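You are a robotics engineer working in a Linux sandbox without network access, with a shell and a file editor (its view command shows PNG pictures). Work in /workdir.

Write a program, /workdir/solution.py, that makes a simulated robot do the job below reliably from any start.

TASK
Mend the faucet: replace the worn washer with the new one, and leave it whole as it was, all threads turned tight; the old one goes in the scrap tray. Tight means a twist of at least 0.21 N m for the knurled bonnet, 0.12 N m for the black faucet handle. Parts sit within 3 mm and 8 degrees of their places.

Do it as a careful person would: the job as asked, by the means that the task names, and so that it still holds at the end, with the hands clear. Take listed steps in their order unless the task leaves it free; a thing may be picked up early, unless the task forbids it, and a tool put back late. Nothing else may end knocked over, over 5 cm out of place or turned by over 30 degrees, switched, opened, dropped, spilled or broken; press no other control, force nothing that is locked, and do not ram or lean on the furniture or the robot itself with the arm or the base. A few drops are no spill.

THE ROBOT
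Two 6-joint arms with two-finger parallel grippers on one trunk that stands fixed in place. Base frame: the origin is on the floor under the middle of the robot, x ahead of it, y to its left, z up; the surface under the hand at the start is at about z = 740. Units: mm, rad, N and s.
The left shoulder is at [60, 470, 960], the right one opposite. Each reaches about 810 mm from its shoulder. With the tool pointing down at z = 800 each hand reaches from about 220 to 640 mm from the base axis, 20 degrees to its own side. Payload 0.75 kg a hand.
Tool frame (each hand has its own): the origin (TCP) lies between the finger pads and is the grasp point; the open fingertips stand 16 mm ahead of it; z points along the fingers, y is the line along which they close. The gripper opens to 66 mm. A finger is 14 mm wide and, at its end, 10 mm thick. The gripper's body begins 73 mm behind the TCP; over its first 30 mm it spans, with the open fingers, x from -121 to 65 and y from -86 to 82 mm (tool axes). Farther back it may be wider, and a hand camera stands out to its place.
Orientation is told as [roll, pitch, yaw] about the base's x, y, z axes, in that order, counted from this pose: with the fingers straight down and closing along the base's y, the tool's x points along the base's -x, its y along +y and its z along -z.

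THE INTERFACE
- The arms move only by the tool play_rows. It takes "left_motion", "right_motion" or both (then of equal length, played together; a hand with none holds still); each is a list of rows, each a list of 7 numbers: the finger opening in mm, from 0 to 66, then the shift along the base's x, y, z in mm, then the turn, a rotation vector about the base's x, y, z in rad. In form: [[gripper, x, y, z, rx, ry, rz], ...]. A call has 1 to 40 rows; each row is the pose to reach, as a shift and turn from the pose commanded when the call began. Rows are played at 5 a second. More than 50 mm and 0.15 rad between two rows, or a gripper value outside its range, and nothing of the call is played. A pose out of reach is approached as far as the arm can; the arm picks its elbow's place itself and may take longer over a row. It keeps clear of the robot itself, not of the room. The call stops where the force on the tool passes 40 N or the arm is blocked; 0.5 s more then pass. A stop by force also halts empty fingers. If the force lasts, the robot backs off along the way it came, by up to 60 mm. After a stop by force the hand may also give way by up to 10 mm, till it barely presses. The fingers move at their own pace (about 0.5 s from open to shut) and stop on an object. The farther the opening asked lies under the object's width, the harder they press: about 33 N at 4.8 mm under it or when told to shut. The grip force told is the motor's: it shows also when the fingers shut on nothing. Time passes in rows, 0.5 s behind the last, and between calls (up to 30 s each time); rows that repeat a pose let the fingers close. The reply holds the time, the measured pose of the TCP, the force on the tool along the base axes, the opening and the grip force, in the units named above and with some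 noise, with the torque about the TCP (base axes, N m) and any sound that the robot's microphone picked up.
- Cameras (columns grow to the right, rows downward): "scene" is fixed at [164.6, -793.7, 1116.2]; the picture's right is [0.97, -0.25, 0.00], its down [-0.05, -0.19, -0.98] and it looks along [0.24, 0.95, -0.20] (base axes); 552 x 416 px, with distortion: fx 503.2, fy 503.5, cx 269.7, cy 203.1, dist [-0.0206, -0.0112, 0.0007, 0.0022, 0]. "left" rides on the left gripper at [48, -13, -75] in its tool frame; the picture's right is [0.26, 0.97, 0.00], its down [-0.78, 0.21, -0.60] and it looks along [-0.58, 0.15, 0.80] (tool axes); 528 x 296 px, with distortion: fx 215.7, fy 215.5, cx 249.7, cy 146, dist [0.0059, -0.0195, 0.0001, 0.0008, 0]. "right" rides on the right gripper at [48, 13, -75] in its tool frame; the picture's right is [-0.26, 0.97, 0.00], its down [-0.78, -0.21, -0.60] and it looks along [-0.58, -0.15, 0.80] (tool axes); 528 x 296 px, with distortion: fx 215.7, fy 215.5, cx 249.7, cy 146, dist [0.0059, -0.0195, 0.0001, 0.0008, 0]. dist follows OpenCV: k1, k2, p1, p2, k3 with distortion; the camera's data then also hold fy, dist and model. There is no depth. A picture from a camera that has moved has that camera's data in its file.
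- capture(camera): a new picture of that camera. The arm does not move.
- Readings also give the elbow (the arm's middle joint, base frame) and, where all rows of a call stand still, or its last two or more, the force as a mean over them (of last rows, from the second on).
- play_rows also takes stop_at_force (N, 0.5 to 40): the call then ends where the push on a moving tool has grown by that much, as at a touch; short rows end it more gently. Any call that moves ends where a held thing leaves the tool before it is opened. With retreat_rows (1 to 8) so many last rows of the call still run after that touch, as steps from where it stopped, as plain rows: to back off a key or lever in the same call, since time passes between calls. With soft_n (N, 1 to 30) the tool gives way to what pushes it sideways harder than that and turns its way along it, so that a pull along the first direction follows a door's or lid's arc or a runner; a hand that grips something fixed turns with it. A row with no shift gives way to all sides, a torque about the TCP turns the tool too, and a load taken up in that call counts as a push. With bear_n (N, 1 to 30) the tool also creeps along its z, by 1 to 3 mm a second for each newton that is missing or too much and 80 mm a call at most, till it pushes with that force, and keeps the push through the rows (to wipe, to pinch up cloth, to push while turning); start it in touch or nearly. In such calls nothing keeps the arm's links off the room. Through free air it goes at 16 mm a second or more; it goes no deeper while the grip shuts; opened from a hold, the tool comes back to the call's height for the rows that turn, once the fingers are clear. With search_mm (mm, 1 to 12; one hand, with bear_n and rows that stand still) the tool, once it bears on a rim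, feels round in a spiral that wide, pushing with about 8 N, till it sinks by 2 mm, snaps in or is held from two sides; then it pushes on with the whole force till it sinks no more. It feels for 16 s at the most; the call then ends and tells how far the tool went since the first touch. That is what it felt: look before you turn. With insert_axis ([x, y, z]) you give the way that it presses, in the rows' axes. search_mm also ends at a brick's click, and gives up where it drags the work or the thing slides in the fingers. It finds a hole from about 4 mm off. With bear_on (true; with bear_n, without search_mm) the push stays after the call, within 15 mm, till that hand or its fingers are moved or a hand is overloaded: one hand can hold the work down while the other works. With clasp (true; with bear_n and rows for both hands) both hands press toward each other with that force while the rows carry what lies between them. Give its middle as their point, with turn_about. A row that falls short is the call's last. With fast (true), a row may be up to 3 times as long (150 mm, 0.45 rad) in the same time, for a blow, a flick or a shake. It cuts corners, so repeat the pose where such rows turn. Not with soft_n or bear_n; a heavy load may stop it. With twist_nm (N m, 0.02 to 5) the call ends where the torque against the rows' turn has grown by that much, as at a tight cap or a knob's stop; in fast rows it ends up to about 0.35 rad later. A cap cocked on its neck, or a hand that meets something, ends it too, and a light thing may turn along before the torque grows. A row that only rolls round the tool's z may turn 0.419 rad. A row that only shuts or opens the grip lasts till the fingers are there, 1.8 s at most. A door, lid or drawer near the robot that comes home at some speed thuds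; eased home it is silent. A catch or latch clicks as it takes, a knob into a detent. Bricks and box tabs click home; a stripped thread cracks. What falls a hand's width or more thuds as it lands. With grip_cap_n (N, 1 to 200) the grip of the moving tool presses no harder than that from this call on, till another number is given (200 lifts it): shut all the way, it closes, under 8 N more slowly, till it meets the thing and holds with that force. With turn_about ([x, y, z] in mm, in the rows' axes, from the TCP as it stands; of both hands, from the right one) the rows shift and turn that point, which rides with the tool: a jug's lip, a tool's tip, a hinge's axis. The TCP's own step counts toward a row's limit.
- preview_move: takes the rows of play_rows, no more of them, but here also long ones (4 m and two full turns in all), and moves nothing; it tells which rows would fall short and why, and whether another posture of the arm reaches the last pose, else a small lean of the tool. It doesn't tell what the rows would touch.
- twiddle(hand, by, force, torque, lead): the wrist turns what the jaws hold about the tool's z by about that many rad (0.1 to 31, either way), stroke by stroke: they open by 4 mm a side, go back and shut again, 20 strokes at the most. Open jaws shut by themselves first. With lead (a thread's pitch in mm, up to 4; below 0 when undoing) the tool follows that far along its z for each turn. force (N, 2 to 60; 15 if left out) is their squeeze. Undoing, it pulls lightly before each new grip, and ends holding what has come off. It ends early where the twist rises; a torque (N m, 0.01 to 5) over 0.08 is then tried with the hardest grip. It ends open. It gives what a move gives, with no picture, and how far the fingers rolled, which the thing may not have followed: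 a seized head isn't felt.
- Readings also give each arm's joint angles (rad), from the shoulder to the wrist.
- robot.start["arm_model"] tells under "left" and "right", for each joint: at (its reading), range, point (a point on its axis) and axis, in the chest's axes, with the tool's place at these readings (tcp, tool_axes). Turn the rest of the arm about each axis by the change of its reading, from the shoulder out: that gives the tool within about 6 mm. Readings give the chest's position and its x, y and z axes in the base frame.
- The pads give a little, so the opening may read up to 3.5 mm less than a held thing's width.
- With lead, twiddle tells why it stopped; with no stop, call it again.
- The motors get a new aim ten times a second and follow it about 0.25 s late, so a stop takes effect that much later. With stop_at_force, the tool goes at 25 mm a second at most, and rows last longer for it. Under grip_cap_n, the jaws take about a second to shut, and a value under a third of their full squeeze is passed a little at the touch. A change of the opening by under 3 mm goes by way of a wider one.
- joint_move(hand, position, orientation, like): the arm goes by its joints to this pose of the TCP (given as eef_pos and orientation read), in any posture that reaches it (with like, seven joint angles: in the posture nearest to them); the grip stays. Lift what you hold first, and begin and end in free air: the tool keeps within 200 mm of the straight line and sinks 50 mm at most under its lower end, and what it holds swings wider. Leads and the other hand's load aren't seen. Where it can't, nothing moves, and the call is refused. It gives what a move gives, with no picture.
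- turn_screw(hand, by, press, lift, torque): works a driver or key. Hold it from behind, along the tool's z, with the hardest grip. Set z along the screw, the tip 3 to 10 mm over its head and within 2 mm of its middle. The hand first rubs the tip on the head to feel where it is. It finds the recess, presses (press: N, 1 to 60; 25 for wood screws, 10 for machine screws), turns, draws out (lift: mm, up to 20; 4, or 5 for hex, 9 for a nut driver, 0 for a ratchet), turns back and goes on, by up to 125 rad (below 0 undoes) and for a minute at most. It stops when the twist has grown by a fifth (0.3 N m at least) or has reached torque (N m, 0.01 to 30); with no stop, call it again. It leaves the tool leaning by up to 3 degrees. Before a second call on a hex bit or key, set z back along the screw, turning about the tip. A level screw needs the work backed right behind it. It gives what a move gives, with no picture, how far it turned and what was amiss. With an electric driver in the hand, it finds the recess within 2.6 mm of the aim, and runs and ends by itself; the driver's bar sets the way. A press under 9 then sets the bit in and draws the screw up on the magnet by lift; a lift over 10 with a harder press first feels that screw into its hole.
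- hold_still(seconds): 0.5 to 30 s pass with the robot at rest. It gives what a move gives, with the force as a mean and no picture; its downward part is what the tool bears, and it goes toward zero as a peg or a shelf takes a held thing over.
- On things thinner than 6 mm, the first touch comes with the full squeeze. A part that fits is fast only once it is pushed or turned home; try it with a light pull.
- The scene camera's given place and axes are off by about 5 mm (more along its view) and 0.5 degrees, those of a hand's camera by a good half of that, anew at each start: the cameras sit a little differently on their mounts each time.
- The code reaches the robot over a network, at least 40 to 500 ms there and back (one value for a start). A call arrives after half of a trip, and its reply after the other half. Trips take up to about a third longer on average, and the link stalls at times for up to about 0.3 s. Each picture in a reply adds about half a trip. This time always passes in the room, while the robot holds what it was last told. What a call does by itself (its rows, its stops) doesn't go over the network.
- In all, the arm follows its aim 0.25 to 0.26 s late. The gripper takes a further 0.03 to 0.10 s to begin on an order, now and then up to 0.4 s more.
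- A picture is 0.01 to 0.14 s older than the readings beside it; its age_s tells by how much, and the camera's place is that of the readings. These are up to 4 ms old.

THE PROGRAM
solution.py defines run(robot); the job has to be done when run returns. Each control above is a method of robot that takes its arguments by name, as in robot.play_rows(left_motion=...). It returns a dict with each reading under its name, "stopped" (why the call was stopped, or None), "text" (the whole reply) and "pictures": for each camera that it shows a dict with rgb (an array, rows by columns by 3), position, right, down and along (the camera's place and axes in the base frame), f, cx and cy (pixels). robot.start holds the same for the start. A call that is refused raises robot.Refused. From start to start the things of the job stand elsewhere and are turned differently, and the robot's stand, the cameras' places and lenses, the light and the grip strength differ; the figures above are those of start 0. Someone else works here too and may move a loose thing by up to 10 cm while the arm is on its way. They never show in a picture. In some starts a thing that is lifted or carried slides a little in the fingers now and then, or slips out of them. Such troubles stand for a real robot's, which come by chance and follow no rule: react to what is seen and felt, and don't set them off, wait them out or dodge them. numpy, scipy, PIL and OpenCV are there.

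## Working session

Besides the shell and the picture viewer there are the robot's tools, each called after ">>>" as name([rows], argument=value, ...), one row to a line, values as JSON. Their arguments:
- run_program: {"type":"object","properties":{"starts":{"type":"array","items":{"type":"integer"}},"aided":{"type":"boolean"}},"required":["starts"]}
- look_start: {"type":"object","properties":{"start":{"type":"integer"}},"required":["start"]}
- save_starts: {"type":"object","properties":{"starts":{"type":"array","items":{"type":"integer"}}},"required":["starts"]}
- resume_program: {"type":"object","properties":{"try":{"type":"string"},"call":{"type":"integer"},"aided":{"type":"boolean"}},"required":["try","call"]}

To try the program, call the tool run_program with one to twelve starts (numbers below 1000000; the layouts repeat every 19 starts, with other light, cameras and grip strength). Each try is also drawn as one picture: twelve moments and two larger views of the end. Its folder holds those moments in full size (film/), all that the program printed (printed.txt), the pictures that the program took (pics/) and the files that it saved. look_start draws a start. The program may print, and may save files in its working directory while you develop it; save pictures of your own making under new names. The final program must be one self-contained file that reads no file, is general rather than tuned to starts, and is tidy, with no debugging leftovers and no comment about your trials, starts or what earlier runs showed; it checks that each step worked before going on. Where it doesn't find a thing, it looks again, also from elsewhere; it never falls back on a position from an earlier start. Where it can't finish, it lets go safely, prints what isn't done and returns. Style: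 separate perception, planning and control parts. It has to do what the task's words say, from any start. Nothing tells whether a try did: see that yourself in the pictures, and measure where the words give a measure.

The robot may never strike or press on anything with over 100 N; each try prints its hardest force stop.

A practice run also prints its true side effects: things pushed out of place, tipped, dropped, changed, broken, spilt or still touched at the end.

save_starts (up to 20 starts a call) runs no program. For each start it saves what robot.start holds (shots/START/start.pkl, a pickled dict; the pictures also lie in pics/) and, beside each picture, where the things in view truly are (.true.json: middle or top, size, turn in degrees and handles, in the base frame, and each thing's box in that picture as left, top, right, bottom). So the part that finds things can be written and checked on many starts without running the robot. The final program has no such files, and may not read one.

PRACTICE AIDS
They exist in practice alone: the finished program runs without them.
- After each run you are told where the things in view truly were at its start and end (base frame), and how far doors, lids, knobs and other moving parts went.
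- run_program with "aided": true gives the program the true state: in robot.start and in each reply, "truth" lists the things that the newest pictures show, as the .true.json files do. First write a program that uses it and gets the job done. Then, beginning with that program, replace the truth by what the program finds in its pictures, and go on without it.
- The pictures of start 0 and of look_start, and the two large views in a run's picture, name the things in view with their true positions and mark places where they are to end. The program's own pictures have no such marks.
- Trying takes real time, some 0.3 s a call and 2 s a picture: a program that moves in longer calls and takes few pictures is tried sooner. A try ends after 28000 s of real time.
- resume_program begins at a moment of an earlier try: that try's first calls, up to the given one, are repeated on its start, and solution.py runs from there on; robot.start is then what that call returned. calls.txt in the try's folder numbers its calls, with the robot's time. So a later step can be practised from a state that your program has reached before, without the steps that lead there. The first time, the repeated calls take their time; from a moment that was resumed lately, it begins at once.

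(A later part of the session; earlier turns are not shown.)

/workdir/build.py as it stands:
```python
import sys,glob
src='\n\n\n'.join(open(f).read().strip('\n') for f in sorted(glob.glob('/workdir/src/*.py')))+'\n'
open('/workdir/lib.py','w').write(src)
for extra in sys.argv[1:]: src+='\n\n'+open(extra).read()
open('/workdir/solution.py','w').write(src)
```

```bash
cd /workdir && ls && python build.py && python lint.py && wc -l solution.py && diff -rq src src_ctx12b
```

```text
ba0.py
build.py
cal.py
common.py
dev.py
dev_load.py
devbase.py
dims.json
dims.py
ds.py
e1.py
e2.py
e3.py
e_fix12.py
e_fix13.py
e_fix14.py
e_fix15.py
ed.py
edge0.py
ev.py
f.sh
fit0.py
fric.py
hd.py
held.py
kin0.py
lay.py
lc.py
lg.sh
lib.py
lib_ctx2.py
lib_old.py
lint.py
mont.py
off.py
old_parts.py
pics
plot.py
pp.py
pv.py
runs
shots
solution.py
src
src_ctx10a
src_ctx11a
src_ctx12a
src_ctx12b
src_ctx2
src_ctx4a
src_ctx5a
src_ctx5b
src_ctx7a
src_ctx8a
src_ctx9a
start0
t1.py
t10.py
t11.py
t12.py
t13.py
t14.py
t15.py
t16.py
t17.py
t18.py
t19.py
t2.py
t20.py
t21.py
t22.py
t23.py
t24.py
t25.py
t26.py
t27.py
t28.py
t29.py
t3.py
t30.py
t31.py
t32.py
t33.py
t34.py
t35.py
t36.py
t37.py
t38.py
t39.py
t4.py
t40.py
t41.py
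t42.py
t43.py
t44.py
t45.py
t46.py
t47.py
t48.py
t49.py
t5.py
t50.py
t51.py
t52.py
t53.py
t54.py
t55.py
t56.py
t57.py
t58.py
t59.py
t6.py
t60.py
t61.py
t62.py
t63.py
t64.py
t65.py
t66.py
t67.py
t68.py
t69.py
t7.py
t70.py
t71.py
t72.py
t73.py
t74.py
t75.py
t76.py
t77.py
t78.py
t79.py
t8.py
t80.py
t81.py
t82.py
t83.py
t84.py
t85.py
t86.py
t87.py
t88.py
t9.py
v
x0.py
x1.py
x10.py
x11.py
x2.py
x3.py
x4.py
x5.py
x6.py
x7.py
x8.py
x9.py
shadows .Arm.seed swing
unused local .gathered k
unused local .Hull.outline facing
shadows .box x
shadows .box y
shadows .box z
shadows .Lathe.outline side
shadows .handle_solids z
shadows .bonnet_solids z
shadows .finger_solids side
unused local .finger_solids section
shadows .finger_solids y
shadows .finger_solids x
shadows .finger_solids z
shadows .Shot.pixels x
shadows .Shot.pixels y
unused local .Shot.outline eye
shadows .Shot.outline beside
shadows .wood_level x
shadows .wood_level y
shadows .holds_scrap x
shadows .holds_scrap y
shadows .is_over_tray x
shadows .is_over_tray y
shadows .spot_held x
shadows .spot_held z
shadows .Hand.__init__ side
unused local .Hand.glide start
unused local .Hand.jiggle wave
shadows .Room.gauge x
shadows .Room.gauge y
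shadows .Room.gauge z
unused local .route seconds
shadows .views side
shadows .plan_grasp side
shadows .plan_setting side
unused local .gate_pose lowest
shadows .plan_insertion side
shadows .plan_drop x
shadows .plan_drop y
shadows .plan_drop side
shadows .parking_places x
shadows .parking_places y
shadows .Bench.__init__ side
shadows .Bench.calibrate side
unused globals {'run'}
unknown attrs {'neighbors', 'simplices', 'joint_move', 'play_rows', 'standard_normal', 'capture', 'default_rng', 'Refused'}
long lines 0 120 lines 2105
2105 solution.py
```

```bash
cd /workdir && cat src/50_control.py
```

```text
# =====================================================================================
# Control
# =====================================================================================

WIDE_OPEN = 66.0
GENTLE_GRIP, FULL_GRIP = 6.0, 200.0
ROW_MM, ROW_RAD, MOST_ROWS = 48.0, 0.14, 40  # the limits of play_rows
MISS_WEIGHTS = np.array([1, 1, 0.4, 50, 50, 10])  # what counts in a pose: the place across, and the tilt


class DeadBands:
    """Where each joint sticks: it rests within band of its command plus centre. Both are learnt as it moves."""

    SCATTER = 0.002  # how far a joint that slips ends from where it was expected

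    def __init__(self):
        self.centre = np.array([0.0, 0.013, 0.007, 0.0, 0.0, 0.0])
        self.band = np.array([0.003, 0.013, 0.008, 0.003, 0.004, 0.002])
        self.doubt = np.array([np.diag([0.002 + 0.2 * band, 0.0005 + 0.15 * band]) ** 2 for band in self.band])

    def command(self, angles, ways=0):
        """The command that drags the joints to angles in these directions; with none, it leaves them at ease there."""
        return angles - self.centre + ways * self.band

    def learn(self, goal, reached, ways, travel):
        for k in np.flatnonzero(ways):
            doubt = self.doubt[k] + np.diag([0.0005 + 0.004 * travel, 0.0003]) ** 2
            miss, weights = np.clip(reached[k] - goal[k], -0.012, 0.012), np.array([1.0, -ways[k]])
            gain = doubt @ weights / (weights @ doubt @ weights + self.SCATTER ** 2)
            self.centre[k] += gain[0] * miss
            self.band[k] = np.clip(self.band[k] + gain[1] * miss, 0.001, 0.04)
            self.doubt[k] = doubt - np.outer(gain, weights @ doubt)


class Hand:
    """One arm with its gripper and camera. Poses given to it and by it are true ones, not readings."""

    def __init__(self, robot, side):
        self.robot, self.side = robot, side
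        start = robot.start
        chest = Pose(start["chest position"], np.array(start["chest axes"]).T)
        self.arm = Arm(start["arm_model"][side], chest, picture_pose(start["pictures"][side]))
        self.bands = DeadBands()
        self.read(start)
        self.grip = WIDE_OPEN
        self.part = self.load = None  # the part that it carries, and that part's body
        self.anchor()

    def read(self, reply):
        roll, pitch, yaw = reply[f"{self.side}_orientation"]
        axes = turn(yaw * Z) @ turn(pitch * Y) @ turn(roll * X) @ TOOL_DOWN
        self.read_pose = Pose(reply[f"{self.side}_eef_pos"], axes)
        told = np.array(reply[f"{self.side}_joint angles"])[Arm.JOINTS]
        solved = self.arm.solve(self.read_pose, told)
        self.angles = told if solved is None else solved
        self.opening = reply[f"{self.side}_gripper_width"]
        self.reply = reply

    @property
    def pose(self):
        return self.arm.true_pose(self.angles)

    @property
    def has_lost_load(self):
        return self.load is not None and self.opening < 10

    def grips(self, part):
        return abs(self.opening - part.width) < 3.5

    def anchor(self):
        """Command the pose that the tool has, so that it is known what later rows count from."""
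        self.aim = self.arm.chain(self.bands.command(self.angles))[0]
        axes = self.aim.R @ TOOL_DOWN
        orientation = [np.arctan2(axes[2, 1], axes[2, 2]), -np.arcsin(axes[2, 0]), np.arctan2(axes[1, 0], axes[0, 0])]
        self.read(self.robot.joint_move(hand=self.side, position=self.aim.p.tolist(),
                                        orientation=[float(angle) for angle in orientation],
                                        like=np.insert(self.angles, 2, 0).tolist()))

    def look(self, bodies):
        picture = self.robot.capture(camera=self.side)["pictures"][self.side]
        return Shot(picture, bodies + [self.load] * bool(self.load), self.arm, self.angles, self.opening)

    def send(self, steps, **options):
        """Play rows of steps from the present aim; gives why that was stopped, if it was."""
        rows = [[self.grip, *np.asarray(step, float).tolist()] for step in steps]
        self.read(self.robot.play_rows(**{f"{self.side}_motion": rows}, **options))
        self.aim = self.aim.nudged(np.asarray(steps[-1], float))
        stopped = self.reply["stopped"] or ("out of reach" if "out of reach" in self.reply["text"] else "")
        if stopped:
            self.anchor()
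        return stopped

    def play(self, commands):
        """Send the joints through these commands, a row for each or more."""
        aims, last = [], self.aim
        for command in commands:
            step = last.step_to(self.arm.chain(command)[0])
            count = int(max(length(step[:3]) / ROW_MM, length(step[3:]) / ROW_RAD)) + 1
            aims += [last.nudged(step * (k + 1) / count) for k in range(count)]
            last = aims[-1]
        while aims:
            steps = [self.aim.step_to(aim) for aim in aims[:MOST_ROWS]]
            count = next((k for k, step in enumerate(steps) if length(step[3:]) > 2.5), MOST_ROWS)
            stopped, aims = self.send(steps[:count]), aims[count:]
            if self.has_lost_load:
                raise Trouble(f"the {self.part.name} has slipped out of the fingers")
            if stopped:
                raise Trouble(f"the {self.side} hand has been stopped on its way")

    def follow(self, path, free=True, ease=True):
        """Drag the joints along a path of angles, then leave them at ease. Only free moves teach the bands."""
        before, reached, ways, commands = self.angles, self.angles, np.zeros(6), []
        for angles in path:
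            moving = np.abs(angles - reached) > 0.00025
            ways, reached = np.where(moving, np.sign(angles - reached), ways), np.where(moving, angles, reached)
            commands.append(self.bands.command(angles, ways))
        self.play(commands + [commands[-1]] * 2 + [self.bands.command(path[-1])] * ease)
        if free:
            self.bands.learn(path[-1], self.angles, ways, np.abs(path[-1] - before)[1:3].max())

    def angles_for(self, pose):
        angles = self.arm.angles_for(self.arm.within_reach(pose, pose.p, 3), self.angles, 0.01)
        if angles is None:
            raise Trouble(f"the {self.side} hand does not reach {pose.p.round()}")
        return angles

    def glide(self, pose, pace=12.0, **options):
        """Go to a pose on a straight line, by pace mm a row."""
        start, step = self.pose, self.pose.step_to(pose)
        count = int(max(length(step[:3]), 200 * length(step[3:])) / pace) + 1
        self.follow([self.angles_for(start.nudged(step * (k + 1) / count)) for k in range(count)], **options)

    def miss(self, pose):
        return length(MISS_WEIGHTS * self.pose.step_to(pose))

    def correct(self, pose):
        """Step toward a nearby pose with those joints only whose move gains more than its scatter loses."""
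        tool, rates = self.arm.chain(self.angles + self.arm.errors[:6])
        miss, rates = MISS_WEIGHTS * tool.step_to(pose), MISS_WEIGHTS[:, None] * rates
        options = []
        for choice in range(1, 64):
            chosen = rates * (choice >> np.arange(6) & 1)
            change = np.linalg.pinv(chosen) @ miss
            options.append((length(miss - rates @ change) ** 2 + length(0.7 * DeadBands.SCATTER * chosen) ** 2, change))
        self.follow([self.angles + min(options, key=score_of)[1]])

    def settle(self, pose, tolerance=0.8, tries=10):
        """Go to a nearby pose in free air, and correct until the tool is within tolerance of it."""
        bands = deepcopy(self.bands)
        for attempt in range(tries):
            miss = self.miss(pose)
            if miss < tolerance * (1 + attempt / tries):
                break
            if miss > 5 and attempt > 3:
                self.bands = bands  # a hindered move teaches nothing true
                self.relax()
                raise Trouble(f"something is in the {self.side} hand's way")
            if miss < 6:
                self.correct(pose)
            else:
                self.glide(pose)

    def relax(self):
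        self.follow([self.angles], free=False)

    def sink(self, goal, push=7.0):
        """Go down over a pose by steps, till it is reached or the tool twice lags by push; how far above it that is."""
        push = min(push, length((goal.p - self.arm.shoulder)[:2]) / 70)  # near its shoulder the arm is stiffer
        left = aim = lowest = self.pose.p[2] - goal.p[2]
        stalls = 0  # one alone may come from the joints' friction
        while left > 1.0 and stalls < 2:
            aim = max(min(aim, left) - np.clip(left, 2, 4), left - push)
            self.glide(goal.shifted(aim * Z), free=False)
            left = self.pose.p[2] - goal.p[2]
            stalls = (stalls if left > lowest - 1 else 0) + int(left - aim > push - 1)
            lowest = min(lowest, left)
        if left - aim > 2:
            self.relax()
            if self.pose.p[2] - goal.p[2] > left + 1.5:  # the arm has sprung back
                self.glide(goal.shifted(left * Z), free=False)
        return left

    def jiggle(self, pose, size=3.0):
        """Sweep to and fro across a pose, first along the arm and then sideways."""
        along = self.arm.inward(pose.p)
        wave = size * np.sin(np.linspace(0, 2 * np.pi, 15))
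        shifts = [amount * way for way in (along, np.cross(Z, along)) for amount in wave]
        self.follow([self.angles_for(pose.shifted(shift)) for shift in shifts], free=False)

    def set_grip(self, opening, rows=2, **options):
        self.grip = float(np.clip(opening, 0, WIDE_OPEN))
        self.send([np.zeros(6)] * rows, **options)

    def pinch(self, part):
        """Shut the fingers, gently till they are felt to have the part, lest it shoots away; whether they have it."""
        opening = self.grip
        self.set_grip(0, rows=8, grip_cap_n=GENTLE_GRIP)
        self.set_grip(0 if self.grips(part) else opening, grip_cap_n=FULL_GRIP)
        return self.grips(part)

    def let_go(self, opening):
        self.part = self.load = None
        self.set_grip(opening)

    def roll(self, by, pace=0.4, **options):
        """Turn the tool about its own axis, anticlockwise as seen from behind it; gives why that was stopped."""
        count = int(abs(by) / pace) + 1
        return self.send([np.r_[0, 0, 0, -by * (k + 1) / count * self.aim.R[:, 2]] for k in range(count)], **options)

    @property
    def yaw(self):
        return Pose(R=self.pose.R @ TOOL_DOWN).yaw

    @property
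    def wound(self):
        """How far the last joint is turned from its middle, anticlockwise as seen from behind the tool."""
        return -self.angles[5] * np.sign(self.arm.axes[5] @ self.arm.tool.R[:, 2])
```

```bash
cd /workdir && cat src/70_skills.py
```

```text
# =====================================================================================
# Skills
# =====================================================================================

# Views for calibrating a hand: the side from which it looks, its lean and roll, and the least distance.
CALIBRATION_VIEWS = [(0, -0.2, 0, 330), (0, 0, 0, 220), (-0.9, 0.6, 0.2, 170), (-1.6, 0, 0, 200), (-2.3, -0.2, 0, 200),
                     (0, 0.8, -0.3, 170), (0, 0, 0.4, 200), (0.9, 0.3, 0, 180), (1.6, 0, 0, 200), (0, 0.1, 0, 160)]
# Places in the faucet's frame over which the table is searched.
SURVEY_PLACES = [(-60, -130, 0), (-60, 130, 0), (-140, 0, 0), (40, 170, 0), (40, -170, 0), (-170, 180, 0),
                 (-170, -180, 0), (-50, 280, 0), (-50, -260, 0)]
THREAD_TURN = 6 * np.pi  # how far the threads turn, from taking hold to tight
LEAST_TURN = 0.7 * THREAD_TURN  # a thread that is tight sooner than this has jammed
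WOUND = 2.75  # a stroke turns the last joint from this far on one side to as far on the other


class Bench:
    """The two hands at the faucet, and what they can do there."""

    def __init__(self, robot):
        self.robot = robot
        self.hands = [Hand(robot, side) for side in ("left", "right")]
        self.room = self.main = self.active = None
        self.calibrated = []
        self.mounted = {}  # the parts that are on the stem, and how far each is screwed down
        self.doubtful_places = []  # where setting a part down, or getting a good grip on it, has not worked

    # ---- Getting about ----

    def other(self, hand):
        return self.hands[hand is self.hands[0]]

    def travel(self, hand, pose, margin=20.0, without=()):
        goal = hand.arm.angles_for(pose)
        if goal is None:
            raise Trouble(f"the {hand.side} hand does not reach {pose.p.round()}")
        hand.follow(route(hand.arm, hand.angles, goal, self.room.gauge(hand.opening, hand.load, without), margin))

    def park(self, hand):
        self.travel(hand, tool_pose(hand.arm.shoulder * [1, 0.8, 1] + (190, 0, 120)), 30)

    def use(self, hand):
        """Make this the hand that works, with the other one out of its way."""
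        if hand is not self.active:
            self.park(self.other(hand))
            self.active = hand
        if hand not in self.calibrated:
            self.calibrate(hand)

    def shots(self, hand, kind, target, distance, count, **options):
        """Shots of a place, each from another side."""
        clearance = self.room.gauge(hand.opening, hand.load)
        for pose in islice(views(hand.arm, self.room, kind, target, distance, clearance, **options), count):
            self.use(hand)
            self.travel(hand, pose, 25)
            yield hand.look(self.room.bodies(without=[kind]))

    def back_off(self):
        """Get the active hand clear after a trouble, and see where a part that it has lost has gone."""
        hand = self.active
        if hand is None:
            return
        lost = hand.part if hand.has_lost_load else None
        if lost or not hand.load:
            hand.let_go(max(hand.grip, (lost.width if lost else hand.opening) + STEM_SLACK))
        ahead, aside, up = self.room.faucet.pose.into(hand.pose.p)
        if lost:
            self.room.things[lost] = Body(lost.solids, upright(self.room.faucet.pose.out((ahead, aside, lost.foot))))
        if hand is self.main and np.hypot(ahead, aside) < 35:
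            self.leave_stem()
            if lost and self.is_on_stem(lost):
                self.note_mounted(lost)
        elif up < 70:
            hand.glide(hand.pose.shifted((70 - up) * Z), free=False)

    def finish(self):
        """Let go of anything that is held, by feel if no place is seen to be free, and take the hand away."""
        hand = self.active
        if hand is None:
            return
        with suppress(Trouble):
            self.lay_aside(hand)
        if hand.load and not hand.has_lost_load:
            for place in self.likely_places(hand.part, hand)[:1]:
                self.set_down(hand, place, by_feel=True)
        self.park(hand)

    # ---- Getting to know the place ----

    def find_faucet(self):
        """Find the faucet, and make the hand that reaches over it the main one."""
        scenes = (Shot(self.robot.capture(camera="scene")["pictures"]["scene"], []) for _ in range(2))
        faucet = next(filter(None, map(spot_faucet, chain(scenes, (hand.look([]) for hand in self.hands)))), None)
        if faucet is None:
            raise Trouble("the faucet is not to be seen")
        self.room, self.calibrated, self.mounted = Room(faucet), [], {}
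        self.main = min(self.hands, key=lambda hand: length(hand.arm.shoulder - faucet.pose.p))
        self.use(self.main)

        def stretch(hand):
            return hand.arm.stretch(tool_pose(self.room.on_stem(STEM_TOP + HANDLE.grip), 0))

        if stretch(self.main) > -3:
            self.use(self.other(self.main))
            self.main = min(self.hands, key=stretch)
        self.room.faucet = Body(STAND, self.room.faucet.pose)
        for part in (WORN_WASHER, BONNET, HANDLE):
            self.note_mounted(part, THREAD_TURN)

    def calibrate(self, hand):
        """Learn the errors of a hand's readings, and the faucet's pose, from views of the faucet."""
        arm, room = hand.arm, self.room
        spread = (12, 12, 2, 0, 0, 0.02) if self.calibrated else (20, 20, 5, 0, 0, 0.1)
        faucet = Body(room.faucet.solids, room.faucet.pose, spread)
        arm.errors, fit = np.zeros(12), Fit([arm, faucet])
        if not self.calibrated:
            room.faucet = faucet
        hand.set_grip(WIDE_OPEN)
        for side, lean, roll, least in CALIBRATION_VIEWS:
            margin, target = 30 if len(fit.shots) < 4 else 18, faucet.pose.out((20, 0, 100))
            clearance = room.gauge(WIDE_OPEN)
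            poses = (viewpoint(arm, target, distance, arm.bearing(target) + side, lean + more, roll)
                     for more in (0, 0.3, 0.6) for distance in range(least, 380, 15))
            pose = next((pose for pose in poses if clearance(pose) > margin and arm.angles_for(pose) is not None), None)
            if pose:
                self.travel(hand, pose, margin)
                shot = hand.look([faucet, *room.things.values()])
                if not fit.shots:
                    hand.set_grip(18)
                    narrow = hand.look([])
                    hand.set_grip(WIDE_OPEN)
                    place_camera(shot, narrow)
                    fit.add(narrow, narrow.fingers)
                fit.add(shot, shot.fingers)
                fit.add(shot, faucet, brightness)
        fit.refine(fit.shots, (3, 2, 2))
        if len(fit.shots) < 4 or fit.support(faucet) < 0.56:
            raise Trouble(f"the {hand.side} hand's pictures do not fit the faucet")
        if self.calibrated:
            self.reconcile(arm, faucet.pose.p)
        self.calibrated.append(hand)

    def reconcile(self, arm, seen):
        """Find the first joints' offsets, which neither hand sees alone: both must have the faucet at one place."""
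        first, known = self.calibrated[0].arm, self.room.faucet.pose.p
        rates = np.c_[np.cross(first.axes[0], known - first.points[0]), np.cross(seen - arm.points[0], arm.axes[0])]
        offsets = np.linalg.solve(rates[:2], (seen - known)[:2])
        first.errors[0] += offsets[0]
        arm.errors[0] += offsets[1]
        for body in self.room.bodies():
            body.move(first.swivel(offsets[0]))

    def note_mounted(self, part, turned=0.1):
        """Count a part as on the stem; one with a thread may have taken hold there."""
        self.mounted[part] = turned if part.thread else 0.0
        self.room.things[part] = Body(part.solids, self.room.faucet.pose @ part.seated)

    def note(self, shots, kind, middle, radius, axis=Z):
        """Seek a thing in some shots, and keep its place if it is there."""
        if body := spot(shots, kind, self.room.faucet.pose, middle, radius, axis):
            self.room.things[kind] = body
            if kind is NEW_WASHER and (block := spot(shots, BLOCK, self.room.faucet.pose, body.pose.p, 50)):
                self.room.peg = block.pose.p
        return body

    def look_closely(self, hand, kind):
        """Seek a thing round its last place; one that has fallen over is looked at from three sides."""
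        last, shots, body = self.room.things[kind].pose, [], None
        for shot in self.shots(hand, kind, last.p, 260 if kind is TRAY else 190, 3):
            shots.append(shot)
            body = self.note(shots, kind, last.p, 130, last.R[:, 2])
            if body and max(last.tilt, body.pose.tilt) < FALLEN:
                break
        return body is not None

    def find(self, kind):
        """Find a thing on the table: where it was last seen, or else anywhere round the faucet."""
        faucet, last = self.room.faucet.pose, self.room.things.get(kind)
        hands = [self.active] + [self.other(self.active)] * (not self.active.load)
        if last and self.look_closely(self.active, kind):
            return
        places = list(faucet.out(SURVEY_PLACES))
        if last:
            places.sort(key=lambda place: length(place - last.pose.p))
        for hand, place in product(hands, places):
            for shot in self.shots(hand, kind, place, 340, 1):
                if self.note([shot], kind, place, 200) and self.look_closely(hand, kind):
                    return
        self.room.things.pop(kind, None)
        raise Trouble(f"the {kind.name} is not to be found")

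    def likely_places(self, part, taker):
        """Places where the active hand might set a part down for the taker; those that have failed come last."""
        places = islice(parking_places(self.active.arm, taker.arm, self.room, part, self.active.load), 6)
        return sorted(places, key=lambda place: sum(length((place - bad)[:2]) < 20 for bad in self.doubtful_places))

    def free_place(self, part, taker):
        """The first of the likely places that is seen to be bare."""
        for place in self.likely_places(part, taker):
            shots = self.shots(self.active, None, place, 240, 1)
            if any(is_bare(shot, self.room.faucet.pose, place, 35, 0.3 if self.active.load else 0.7) for shot in shots):
                return place
        raise Trouble(f"there is no free place for the {part.name}")

    # ---- Handling parts on the table ----

    def take(self, hand, part):
        """Count a part that the fingers have shut on as their load."""
        pose = hand.pose.inverse() @ self.room.things.pop(part).pose
        pose = Pose(pose.p * [1, 0, 1], turn(np.arctan2(pose.R[0, 2], pose.R[2, 2]) * Y))
        hand.part, hand.load = part, Body(part.solids, pose, held=True)

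    def check_load(self, hand):
        """See how its load sits in a hand now; gives the shot."""
        shot = hand.look(self.room.bodies())
        shot.bodies.remove(hand.load)
        hand.load = spot_held(shot, hand.part, hand.load.pose) or hand.load
        shot.bodies.append(hand.load)
        return shot

    def hover(self, hand, part):
        """Bring a hand over a part on the table, following it if it has moved; gives the grasp."""
        for _ in range(4):
            body = self.room.things[part]
            choice = plan_grasp(hand.arm, self.room, part, body)[1]
            if choice is None:
                raise Trouble(f"the {part.name} is out of the {hand.side} hand's reach")
            self.travel(hand, hover_pose(part, grasp_pose(part, body, *choice)))
            if body.pose.tilt > FALLEN:  # how it lies is better known from the three sides than from here
                return grasp_pose(part, body, *choice)
            seen = self.note([hand.look(self.room.bodies(without=[part]))], part, body.pose.p, 45)
            if not seen or seen.pose.tilt > FALLEN:
                break
            if length(seen.pose.p - body.pose.p) < 8:
                return grasp_pose(part, seen, *choice)
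        raise Trouble(f"the {part.name} is not as it was seen")

    def pick(self, hand, part):
        """Pick a part up from the table; if it slides nearly out of the fingers, set it back."""
        self.use(hand)
        hand.set_grip(part.width + PICK_SLACK)
        grasp = self.hover(hand, part)
        body, table = self.room.things[part], self.room.faucet.pose.p[2]
        hand.glide(grasp.shifted(-8 * grasp.R[:, 2]), 5)
        hand.settle(grasp.shifted(-8 * grasp.R[:, 2]), 1.2)
        hand.sink(grasp.shifted((table - body.bottom) * Z))  # down to whatever the part stands on
        if not hand.pinch(part):
            raise Trouble(f"the fingers have missed the {part.name}")
        self.take(hand, part)
        hand.glide(hand.pose.shifted(40 * Z), 8)
        self.check_load(hand)
        if not is_deep(hand.load):
            self.set_down(hand, np.r_[body.pose.p[:2], table])

    def set_down(self, hand, place, by_feel=False):
        """Set the part in a hand down on the table, as upright as can be."""
        part = hand.part
        self.doubtful_places.append(place)
        choice = plan_setting(hand.arm, self.room, part, hand.load, place, setting_tilts(part))
        if choice is None:
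            raise Trouble(f"the {part.name} cannot be set down there")
        self.travel(hand, setting_pose(hand.load, place, *choice).shifted(40 * Z))
        if not (is_bare(self.check_load(hand), self.room.faucet.pose, place, 30, 0) or by_feel):
            raise Trouble(f"the place for the {part.name} is no longer free")
        pose = setting_pose(hand.load, place, *choice)
        hand.settle(pose.shifted((30 if by_feel else 10) * Z), 1.5)
        if hand.sink(pose.shifted(-10 * Z)) > 16 and not by_feel:
            raise Trouble(f"the {part.name} does not get down to the table")
        self.room.things[part] = Body(part.solids, hand.pose @ hand.load.pose)
        self.doubtful_places.pop()
        hand.let_go(part.width + PICK_SLACK)
        hand.glide(hover_pose(part, hand.pose))

    def lay_aside(self, taker):
        """Set what the active hand holds, if anything, down on the table."""
        if self.active.load:
            self.set_down(self.active, self.free_place(self.active.part, taker))

    def picker(self, part):
        """The main hand, unless the other one reaches a part much better and can bring it nearer."""
        hands = self.main, self.other(self.main)
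        costs = [plan_grasp(hand.arm, self.room, part, self.room.things[part])[0] for hand in hands]
        places = parking_places(hands[1].arm, hands[0].arm, self.room, part)
        return hands[bool(costs[0] > max(AWKWARD, costs[1]) and list(islice(places, 1)))]

    def fetch(self, part):
        """Get a part from the table into the main hand, ready for the stem; till then, set it down and grip it anew."""
        main = self.main
        for _ in range(6):
            self.lay_aside(main)
            self.use(main)
            self.find(part)
            place = self.room.things[part].pose.p
            self.pick(self.picker(part), part)
            if main.load and main.load.pose.tilt > np.pi - 0.7 and plan_insertion(main.arm, self.room, part, main.load):
                return
            self.doubtful_places.append(place)
        raise Trouble(f"the {part.name} does not get into the fingers as it should")

    def hand_over(self):
        """Pass what the active hand holds to the other one, by way of the table."""
        part, taker = self.active.part, self.other(self.active)
        self.lay_aside(taker)
        self.use(taker)
        self.find(part)
        self.pick(taker, part)
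        if not taker.load:
            raise Trouble(f"the {part.name} does not stay in the {taker.side} hand")

    def drop_in_tray(self):
        """Lay the worn washer, which the active hand holds, in the tray, or have the other hand do that."""
        def plan(hand):
            return plan_drop(hand.arm, self.room, self.active.load)

        for _ in range(4):
            if plan(self.active) is None and plan(self.other(self.active)):
                self.hand_over()
            hand, pose = self.active, plan(self.active)
            if pose is None:
                raise Trouble("the tray is out of reach")
            self.travel(hand, pose.shifted(50 * Z))
            shot = self.check_load(hand)
            if is_over_tray(shot, self.room.faucet.pose, self.room.things[TRAY].pose, pose.out(hand.load.pose.p)):
                hand.glide(pose.shifted(12 * Z))
                hand.sink(pose)
                hand.let_go(WORN_WASHER.width + STEM_SLACK)
                return hand.glide(pose.shifted(50 * Z))
            self.find(TRAY)
        raise Trouble("the tray does not stay where it is seen")

    def is_scrapped(self):
        """Whether the worn washer is seen in the tray."""
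        place = self.room.things[TRAY].pose.p
        return any(self.note([shot], TRAY, place, 130) and holds_scrap(shot, self.room.things[TRAY].pose)
                   for shot in self.shots(self.active, TRAY, place, 230, 2))

    # ---- Handling parts on the faucet; all by the main hand ----

    def enter(self, pose):
        """Bring the hand in over the stem from the side, above a pose."""
        hand = self.main
        gate = gate_pose(hand.arm, self.room, pose, hand.load)
        hand.settle(beside(hand.arm, gate), 2)
        hand.glide(gate)

    def rise(self):
        """Draw the hand up till it is clear of the stem, or its load is seen to slide out of it."""
        hand, start = self.main, self.main.pose
        for _ in range(5):
            if hand.load and not is_deep(hand.load):
                break
            gate = gate_pose(hand.arm, self.room, start, hand.load)
            if hand.pose.p[2] > gate.p[2] - 2:
                break
            hand.glide(gate.shifted(Z), 6, free=gate.p[2] - hand.pose.p[2] < 8)
            if hand.load:
                self.check_load(hand)

    def leave_stem(self):
        """Draw the hand up and away from the stem; an empty one first unwinds its last joint."""
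        hand = self.main
        if not hand.load:
            hand.roll(-hand.wound)
        self.rise()
        hand.glide(beside(hand.arm, hand.pose))

    def grip_on_stem(self, part, foot, wound):
        """Wind the open hand's last joint, centre it on the stem, and shut it; whether the part is in it."""
        hand, place = self.main, self.room.on_stem(foot + part.grip)
        if abs(wound - hand.wound) > 0.2:
            hand.settle(tool_pose(place, hand.yaw), 3)
            hand.roll(wound - hand.wound)
        hand.settle(tool_pose(place, hand.yaw))
        hand.set_grip(0)
        return hand.grips(part)

    def reach_to_stem(self, part):
        """Bring the open fingers to a part on the stem."""
        hand, place = self.main, self.room.on_stem(max(part.seat + part.grip, STEM_TOP + 20))
        self.use(hand)
        hand.set_grip(part.width + STEM_SLACK + 6)
        pose = tool_pose(place, hand.arm.bearing(place))
        self.travel(hand, beside(hand.arm, pose))
        self.enter(pose)

    def is_on_stem(self, part):
        """Feel for a part on the stem."""
        self.reach_to_stem(part)
        felt = self.grip_on_stem(part, part.seat + 1, 0)
        self.main.set_grip(part.width + STEM_SLACK)
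        self.leave_stem()
        return felt

    def comes_free(self):
        """Try what the fingers hold with a light pull."""
        hand, before = self.main, self.main.pose
        for pull, least in ((8, 1.0), (14, 4.0)):
            hand.glide(before.shifted(pull * Z), 4, free=False)
            if hand.pose.p[2] - before.p[2] < least:
                hand.relax()
                return False
        return True

    def stroke(self, part, by, pace, **options):
        """Turn the part that the fingers hold on the stem, and count how far; gives why that was stopped."""
        hand, wound = self.main, self.main.wound
        stopped = hand.roll(by, pace, **options)
        self.mounted[part] += wound - hand.wound
        return stopped

    def lift_off(self, part):
        """Lift the part that the fingers hold off the stem; False if it stays there, or has to be put back."""
        hand = self.main
        if not (self.comes_free() and hand.grips(part)):
            self.note_mounted(part)
            return False
        self.room.things[part] = Body(part.solids, upright(hand.pose.p + (part.foot - part.grip) * Z))
        del self.mounted[part]
        self.take(hand, part)
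        self.rise()
        if not is_deep(hand.load):
            self.slip_over(hand.yaw)
            return False
        self.leave_stem()
        return True

    def take_off(self, part):
        """Unscrew a part if it has a thread, and lift it off the stem."""
        hand = self.main
        self.reach_to_stem(part)
        for attempt in range(10):
            screwed = np.clip(self.mounted[part] / THREAD_TURN, 0, 1)
            risen = (1 - screwed) * part.thread if part.thread else (0, 1.5, -1.5)[attempt % 3]
            if self.grip_on_stem(part, part.seat + risen, -WOUND if screwed else 0) and screwed:
                self.stroke(part, 2 * WOUND, 0.3)
            if self.mounted[part] <= 0 and hand.grips(part) and self.lift_off(part):
                return
            hand.set_grip(part.width + STEM_SLACK)
        raise Trouble(f"the {part.name} does not come off")

    def over_stem(self, yaw, foot, offset=(0, 0, 0)):
        """The pose at which the main hand holds its load on the stem's axis, with the foot at this height."""
        hand = self.main
        pose = holding_pose(hand.load, self.room.on_stem(foot + hand.part.foot) + offset, yaw)
        return hand.arm.within_reach(pose, self.room.on_stem(foot))

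    def put_on(self):
        """Bring the part in the main hand to the stem, and slip it over."""
        hand, part = self.main, self.main.part
        yaw = plan_insertion(hand.arm, self.room, part, hand.load)
        if yaw is None:
            raise Trouble(f"the {part.name} does not reach the stem as it is held")
        self.travel(hand, beside(hand.arm, gate_pose(hand.arm, self.room, self.over_stem(yaw, part.seat), hand.load)))
        self.check_load(hand)
        self.enter(self.over_stem(yaw, part.seat))
        self.slip_over(yaw)

    def slip_over(self, yaw):
        """Feel the part in the main hand down over the stem, to its seat or its thread, and let go of it."""
        hand, part = self.main, self.main.part
        start, rest = STEM_TOP - part.hollow + 4, part.seat + part.thread

        def pose(foot, offset):
            return self.over_stem(yaw, start, offset).shifted((foot - start) * Z)

        def sink(offset):
            return rest - 3 + hand.sink(pose(rest - 3, offset), 5)

        for offset in chain([(0, 0, 0)] * 2, 1.5 * circle(1.5, 1.2), 3 * circle(3, 1.7)):
            hand.glide(pose(start, offset), 6, free=False)
            self.check_load(hand)
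            hand.settle(pose(start, offset), 0.6)
            height = sink(offset)
            for _ in range(3):
                if rest + 4 < height < STEM_TOP - 3:
                    hand.jiggle(pose(height - 5, offset))
                    height = sink(offset)
            if height < rest + 4:
                hand.let_go(part.width + STEM_SLACK)
                return self.note_mounted(part)
        raise Trouble(f"the {part.name} does not go onto the stem")

    def turn_in(self, part, by, pace, twist):
        """One stroke clockwise, bearing down lightly; whether the twist has ended it."""
        hand, stopped = self.main, ""
        if self.grip_on_stem(part, part.seat + part.thread / 2, WOUND):
            hand.glide(hand.pose.shifted(-3 * Z), free=False, ease=False)
            stopped = self.stroke(part, -by, pace, twist_nm=twist)
            if not stopped:
                hand.anchor()
        hand.set_grip(part.width + STEM_SLACK)
        return "torque" in stopped

    def tighten(self, part):
        """Screw a part down till it seats, then slowly on to its torque; False if that fails, or it jams early."""
        shares = chain((1.0, 0.85), repeat(0.75))  # a grip that slips is asked for less, yet for well over tight
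        for _ in range(9):
            if self.turn_in(part, 2 * WOUND, 0.14, 0.08) and self.turn_in(part, 1.15, 0.03, next(shares) * part.twist):
                return self.mounted[part] > LEAST_TURN
        return False

    def is_seated(self, part):
        target = self.room.faucet.pose.out((-20, 0, part.seat))
        for shot in self.shots(self.main, part, target, 160, 3, leans=(0.7, 0.5, 0.3)):
            height = height_over_seat(shot, part, self.room.faucet.pose)
            if height is not None and abs(height) < 2.5:
                return True
        return False
```

```bash
cd /workdir && cat src/80_job.py
```

```text
# =====================================================================================
# The job
# =====================================================================================
# Each step goes on from what is already done, so that it can be tried again after a trouble.

ATTEMPTS = 6


def remove(bench, part):
    """Take a part off the faucet, and stand it on the table."""
    if part in bench.mounted:
        bench.use(bench.main)
        place = bench.free_place(part, bench.main)
        bench.take_off(part)
        bench.set_down(bench.main, place)
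    bench.lay_aside(bench.main)


def scrap(bench, washer):
    """Get the worn washer into the tray, from the stem or from wherever it has fallen."""
    if washer in bench.mounted:
        bench.find(TRAY)
        bench.take_off(washer)
    elif not bench.active.load:
        if bench.is_scrapped():
            return
        bench.fetch(washer)
    bench.drop_in_tray()
    if not bench.is_scrapped():
        raise Trouble(f"the {washer.name} is not seen in the tray")


def install(bench, part):
    """Put a part on the faucet and, if it has a thread, turn it tight; take it off again if it does not sit right."""
    if part in bench.mounted:
        bench.reach_to_stem(part)
    else:
        bench.fetch(part)
        bench.put_on()
    tight = not part.thread or bench.tighten(part)
    bench.leave_stem()
    if not (tight and bench.is_seated(part)):
        if bench.is_on_stem(part):
            bench.take_off(part)
        else:
            del bench.mounted[part]
        raise Trouble(f"the {part.name} does not sit right")


STEPS = [
    ("finding the faucet", Bench.find_faucet),
    ("finding the scrap tray", Bench.find, TRAY),
    ("finding the new washer", Bench.find, NEW_WASHER),
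    ("taking the handle off", remove, HANDLE),
    ("taking the bonnet off", remove, BONNET),
    ("putting the worn washer in the tray", scrap, WORN_WASHER),
    ("putting the new washer in", install, NEW_WASHER),
    ("screwing the bonnet on tight", install, BONNET),
    ("screwing the handle on tight", install, HANDLE),
]


def persist(bench, step, *things):
    """Try a step till it has worked; whether it has."""
    troubles = (Trouble, bench.robot.Refused, np.linalg.LinAlgError)
    for _ in range(ATTEMPTS):
        try:
            step(bench, *things)
            return True
        except troubles as trouble:
            print(f"Trouble: {trouble}.")
            with suppress(*troubles):
                bench.back_off()
    return False


def run(robot):
    bench, steps = Bench(robot), list(STEPS)
    while steps and persist(bench, *steps[0][1:]):
        steps.pop(0)
    persist(bench, Bench.finish)
    print("Not done: " + "; ".join(step[0] for step in steps) + "." if steps else "The faucet is mended.")
```

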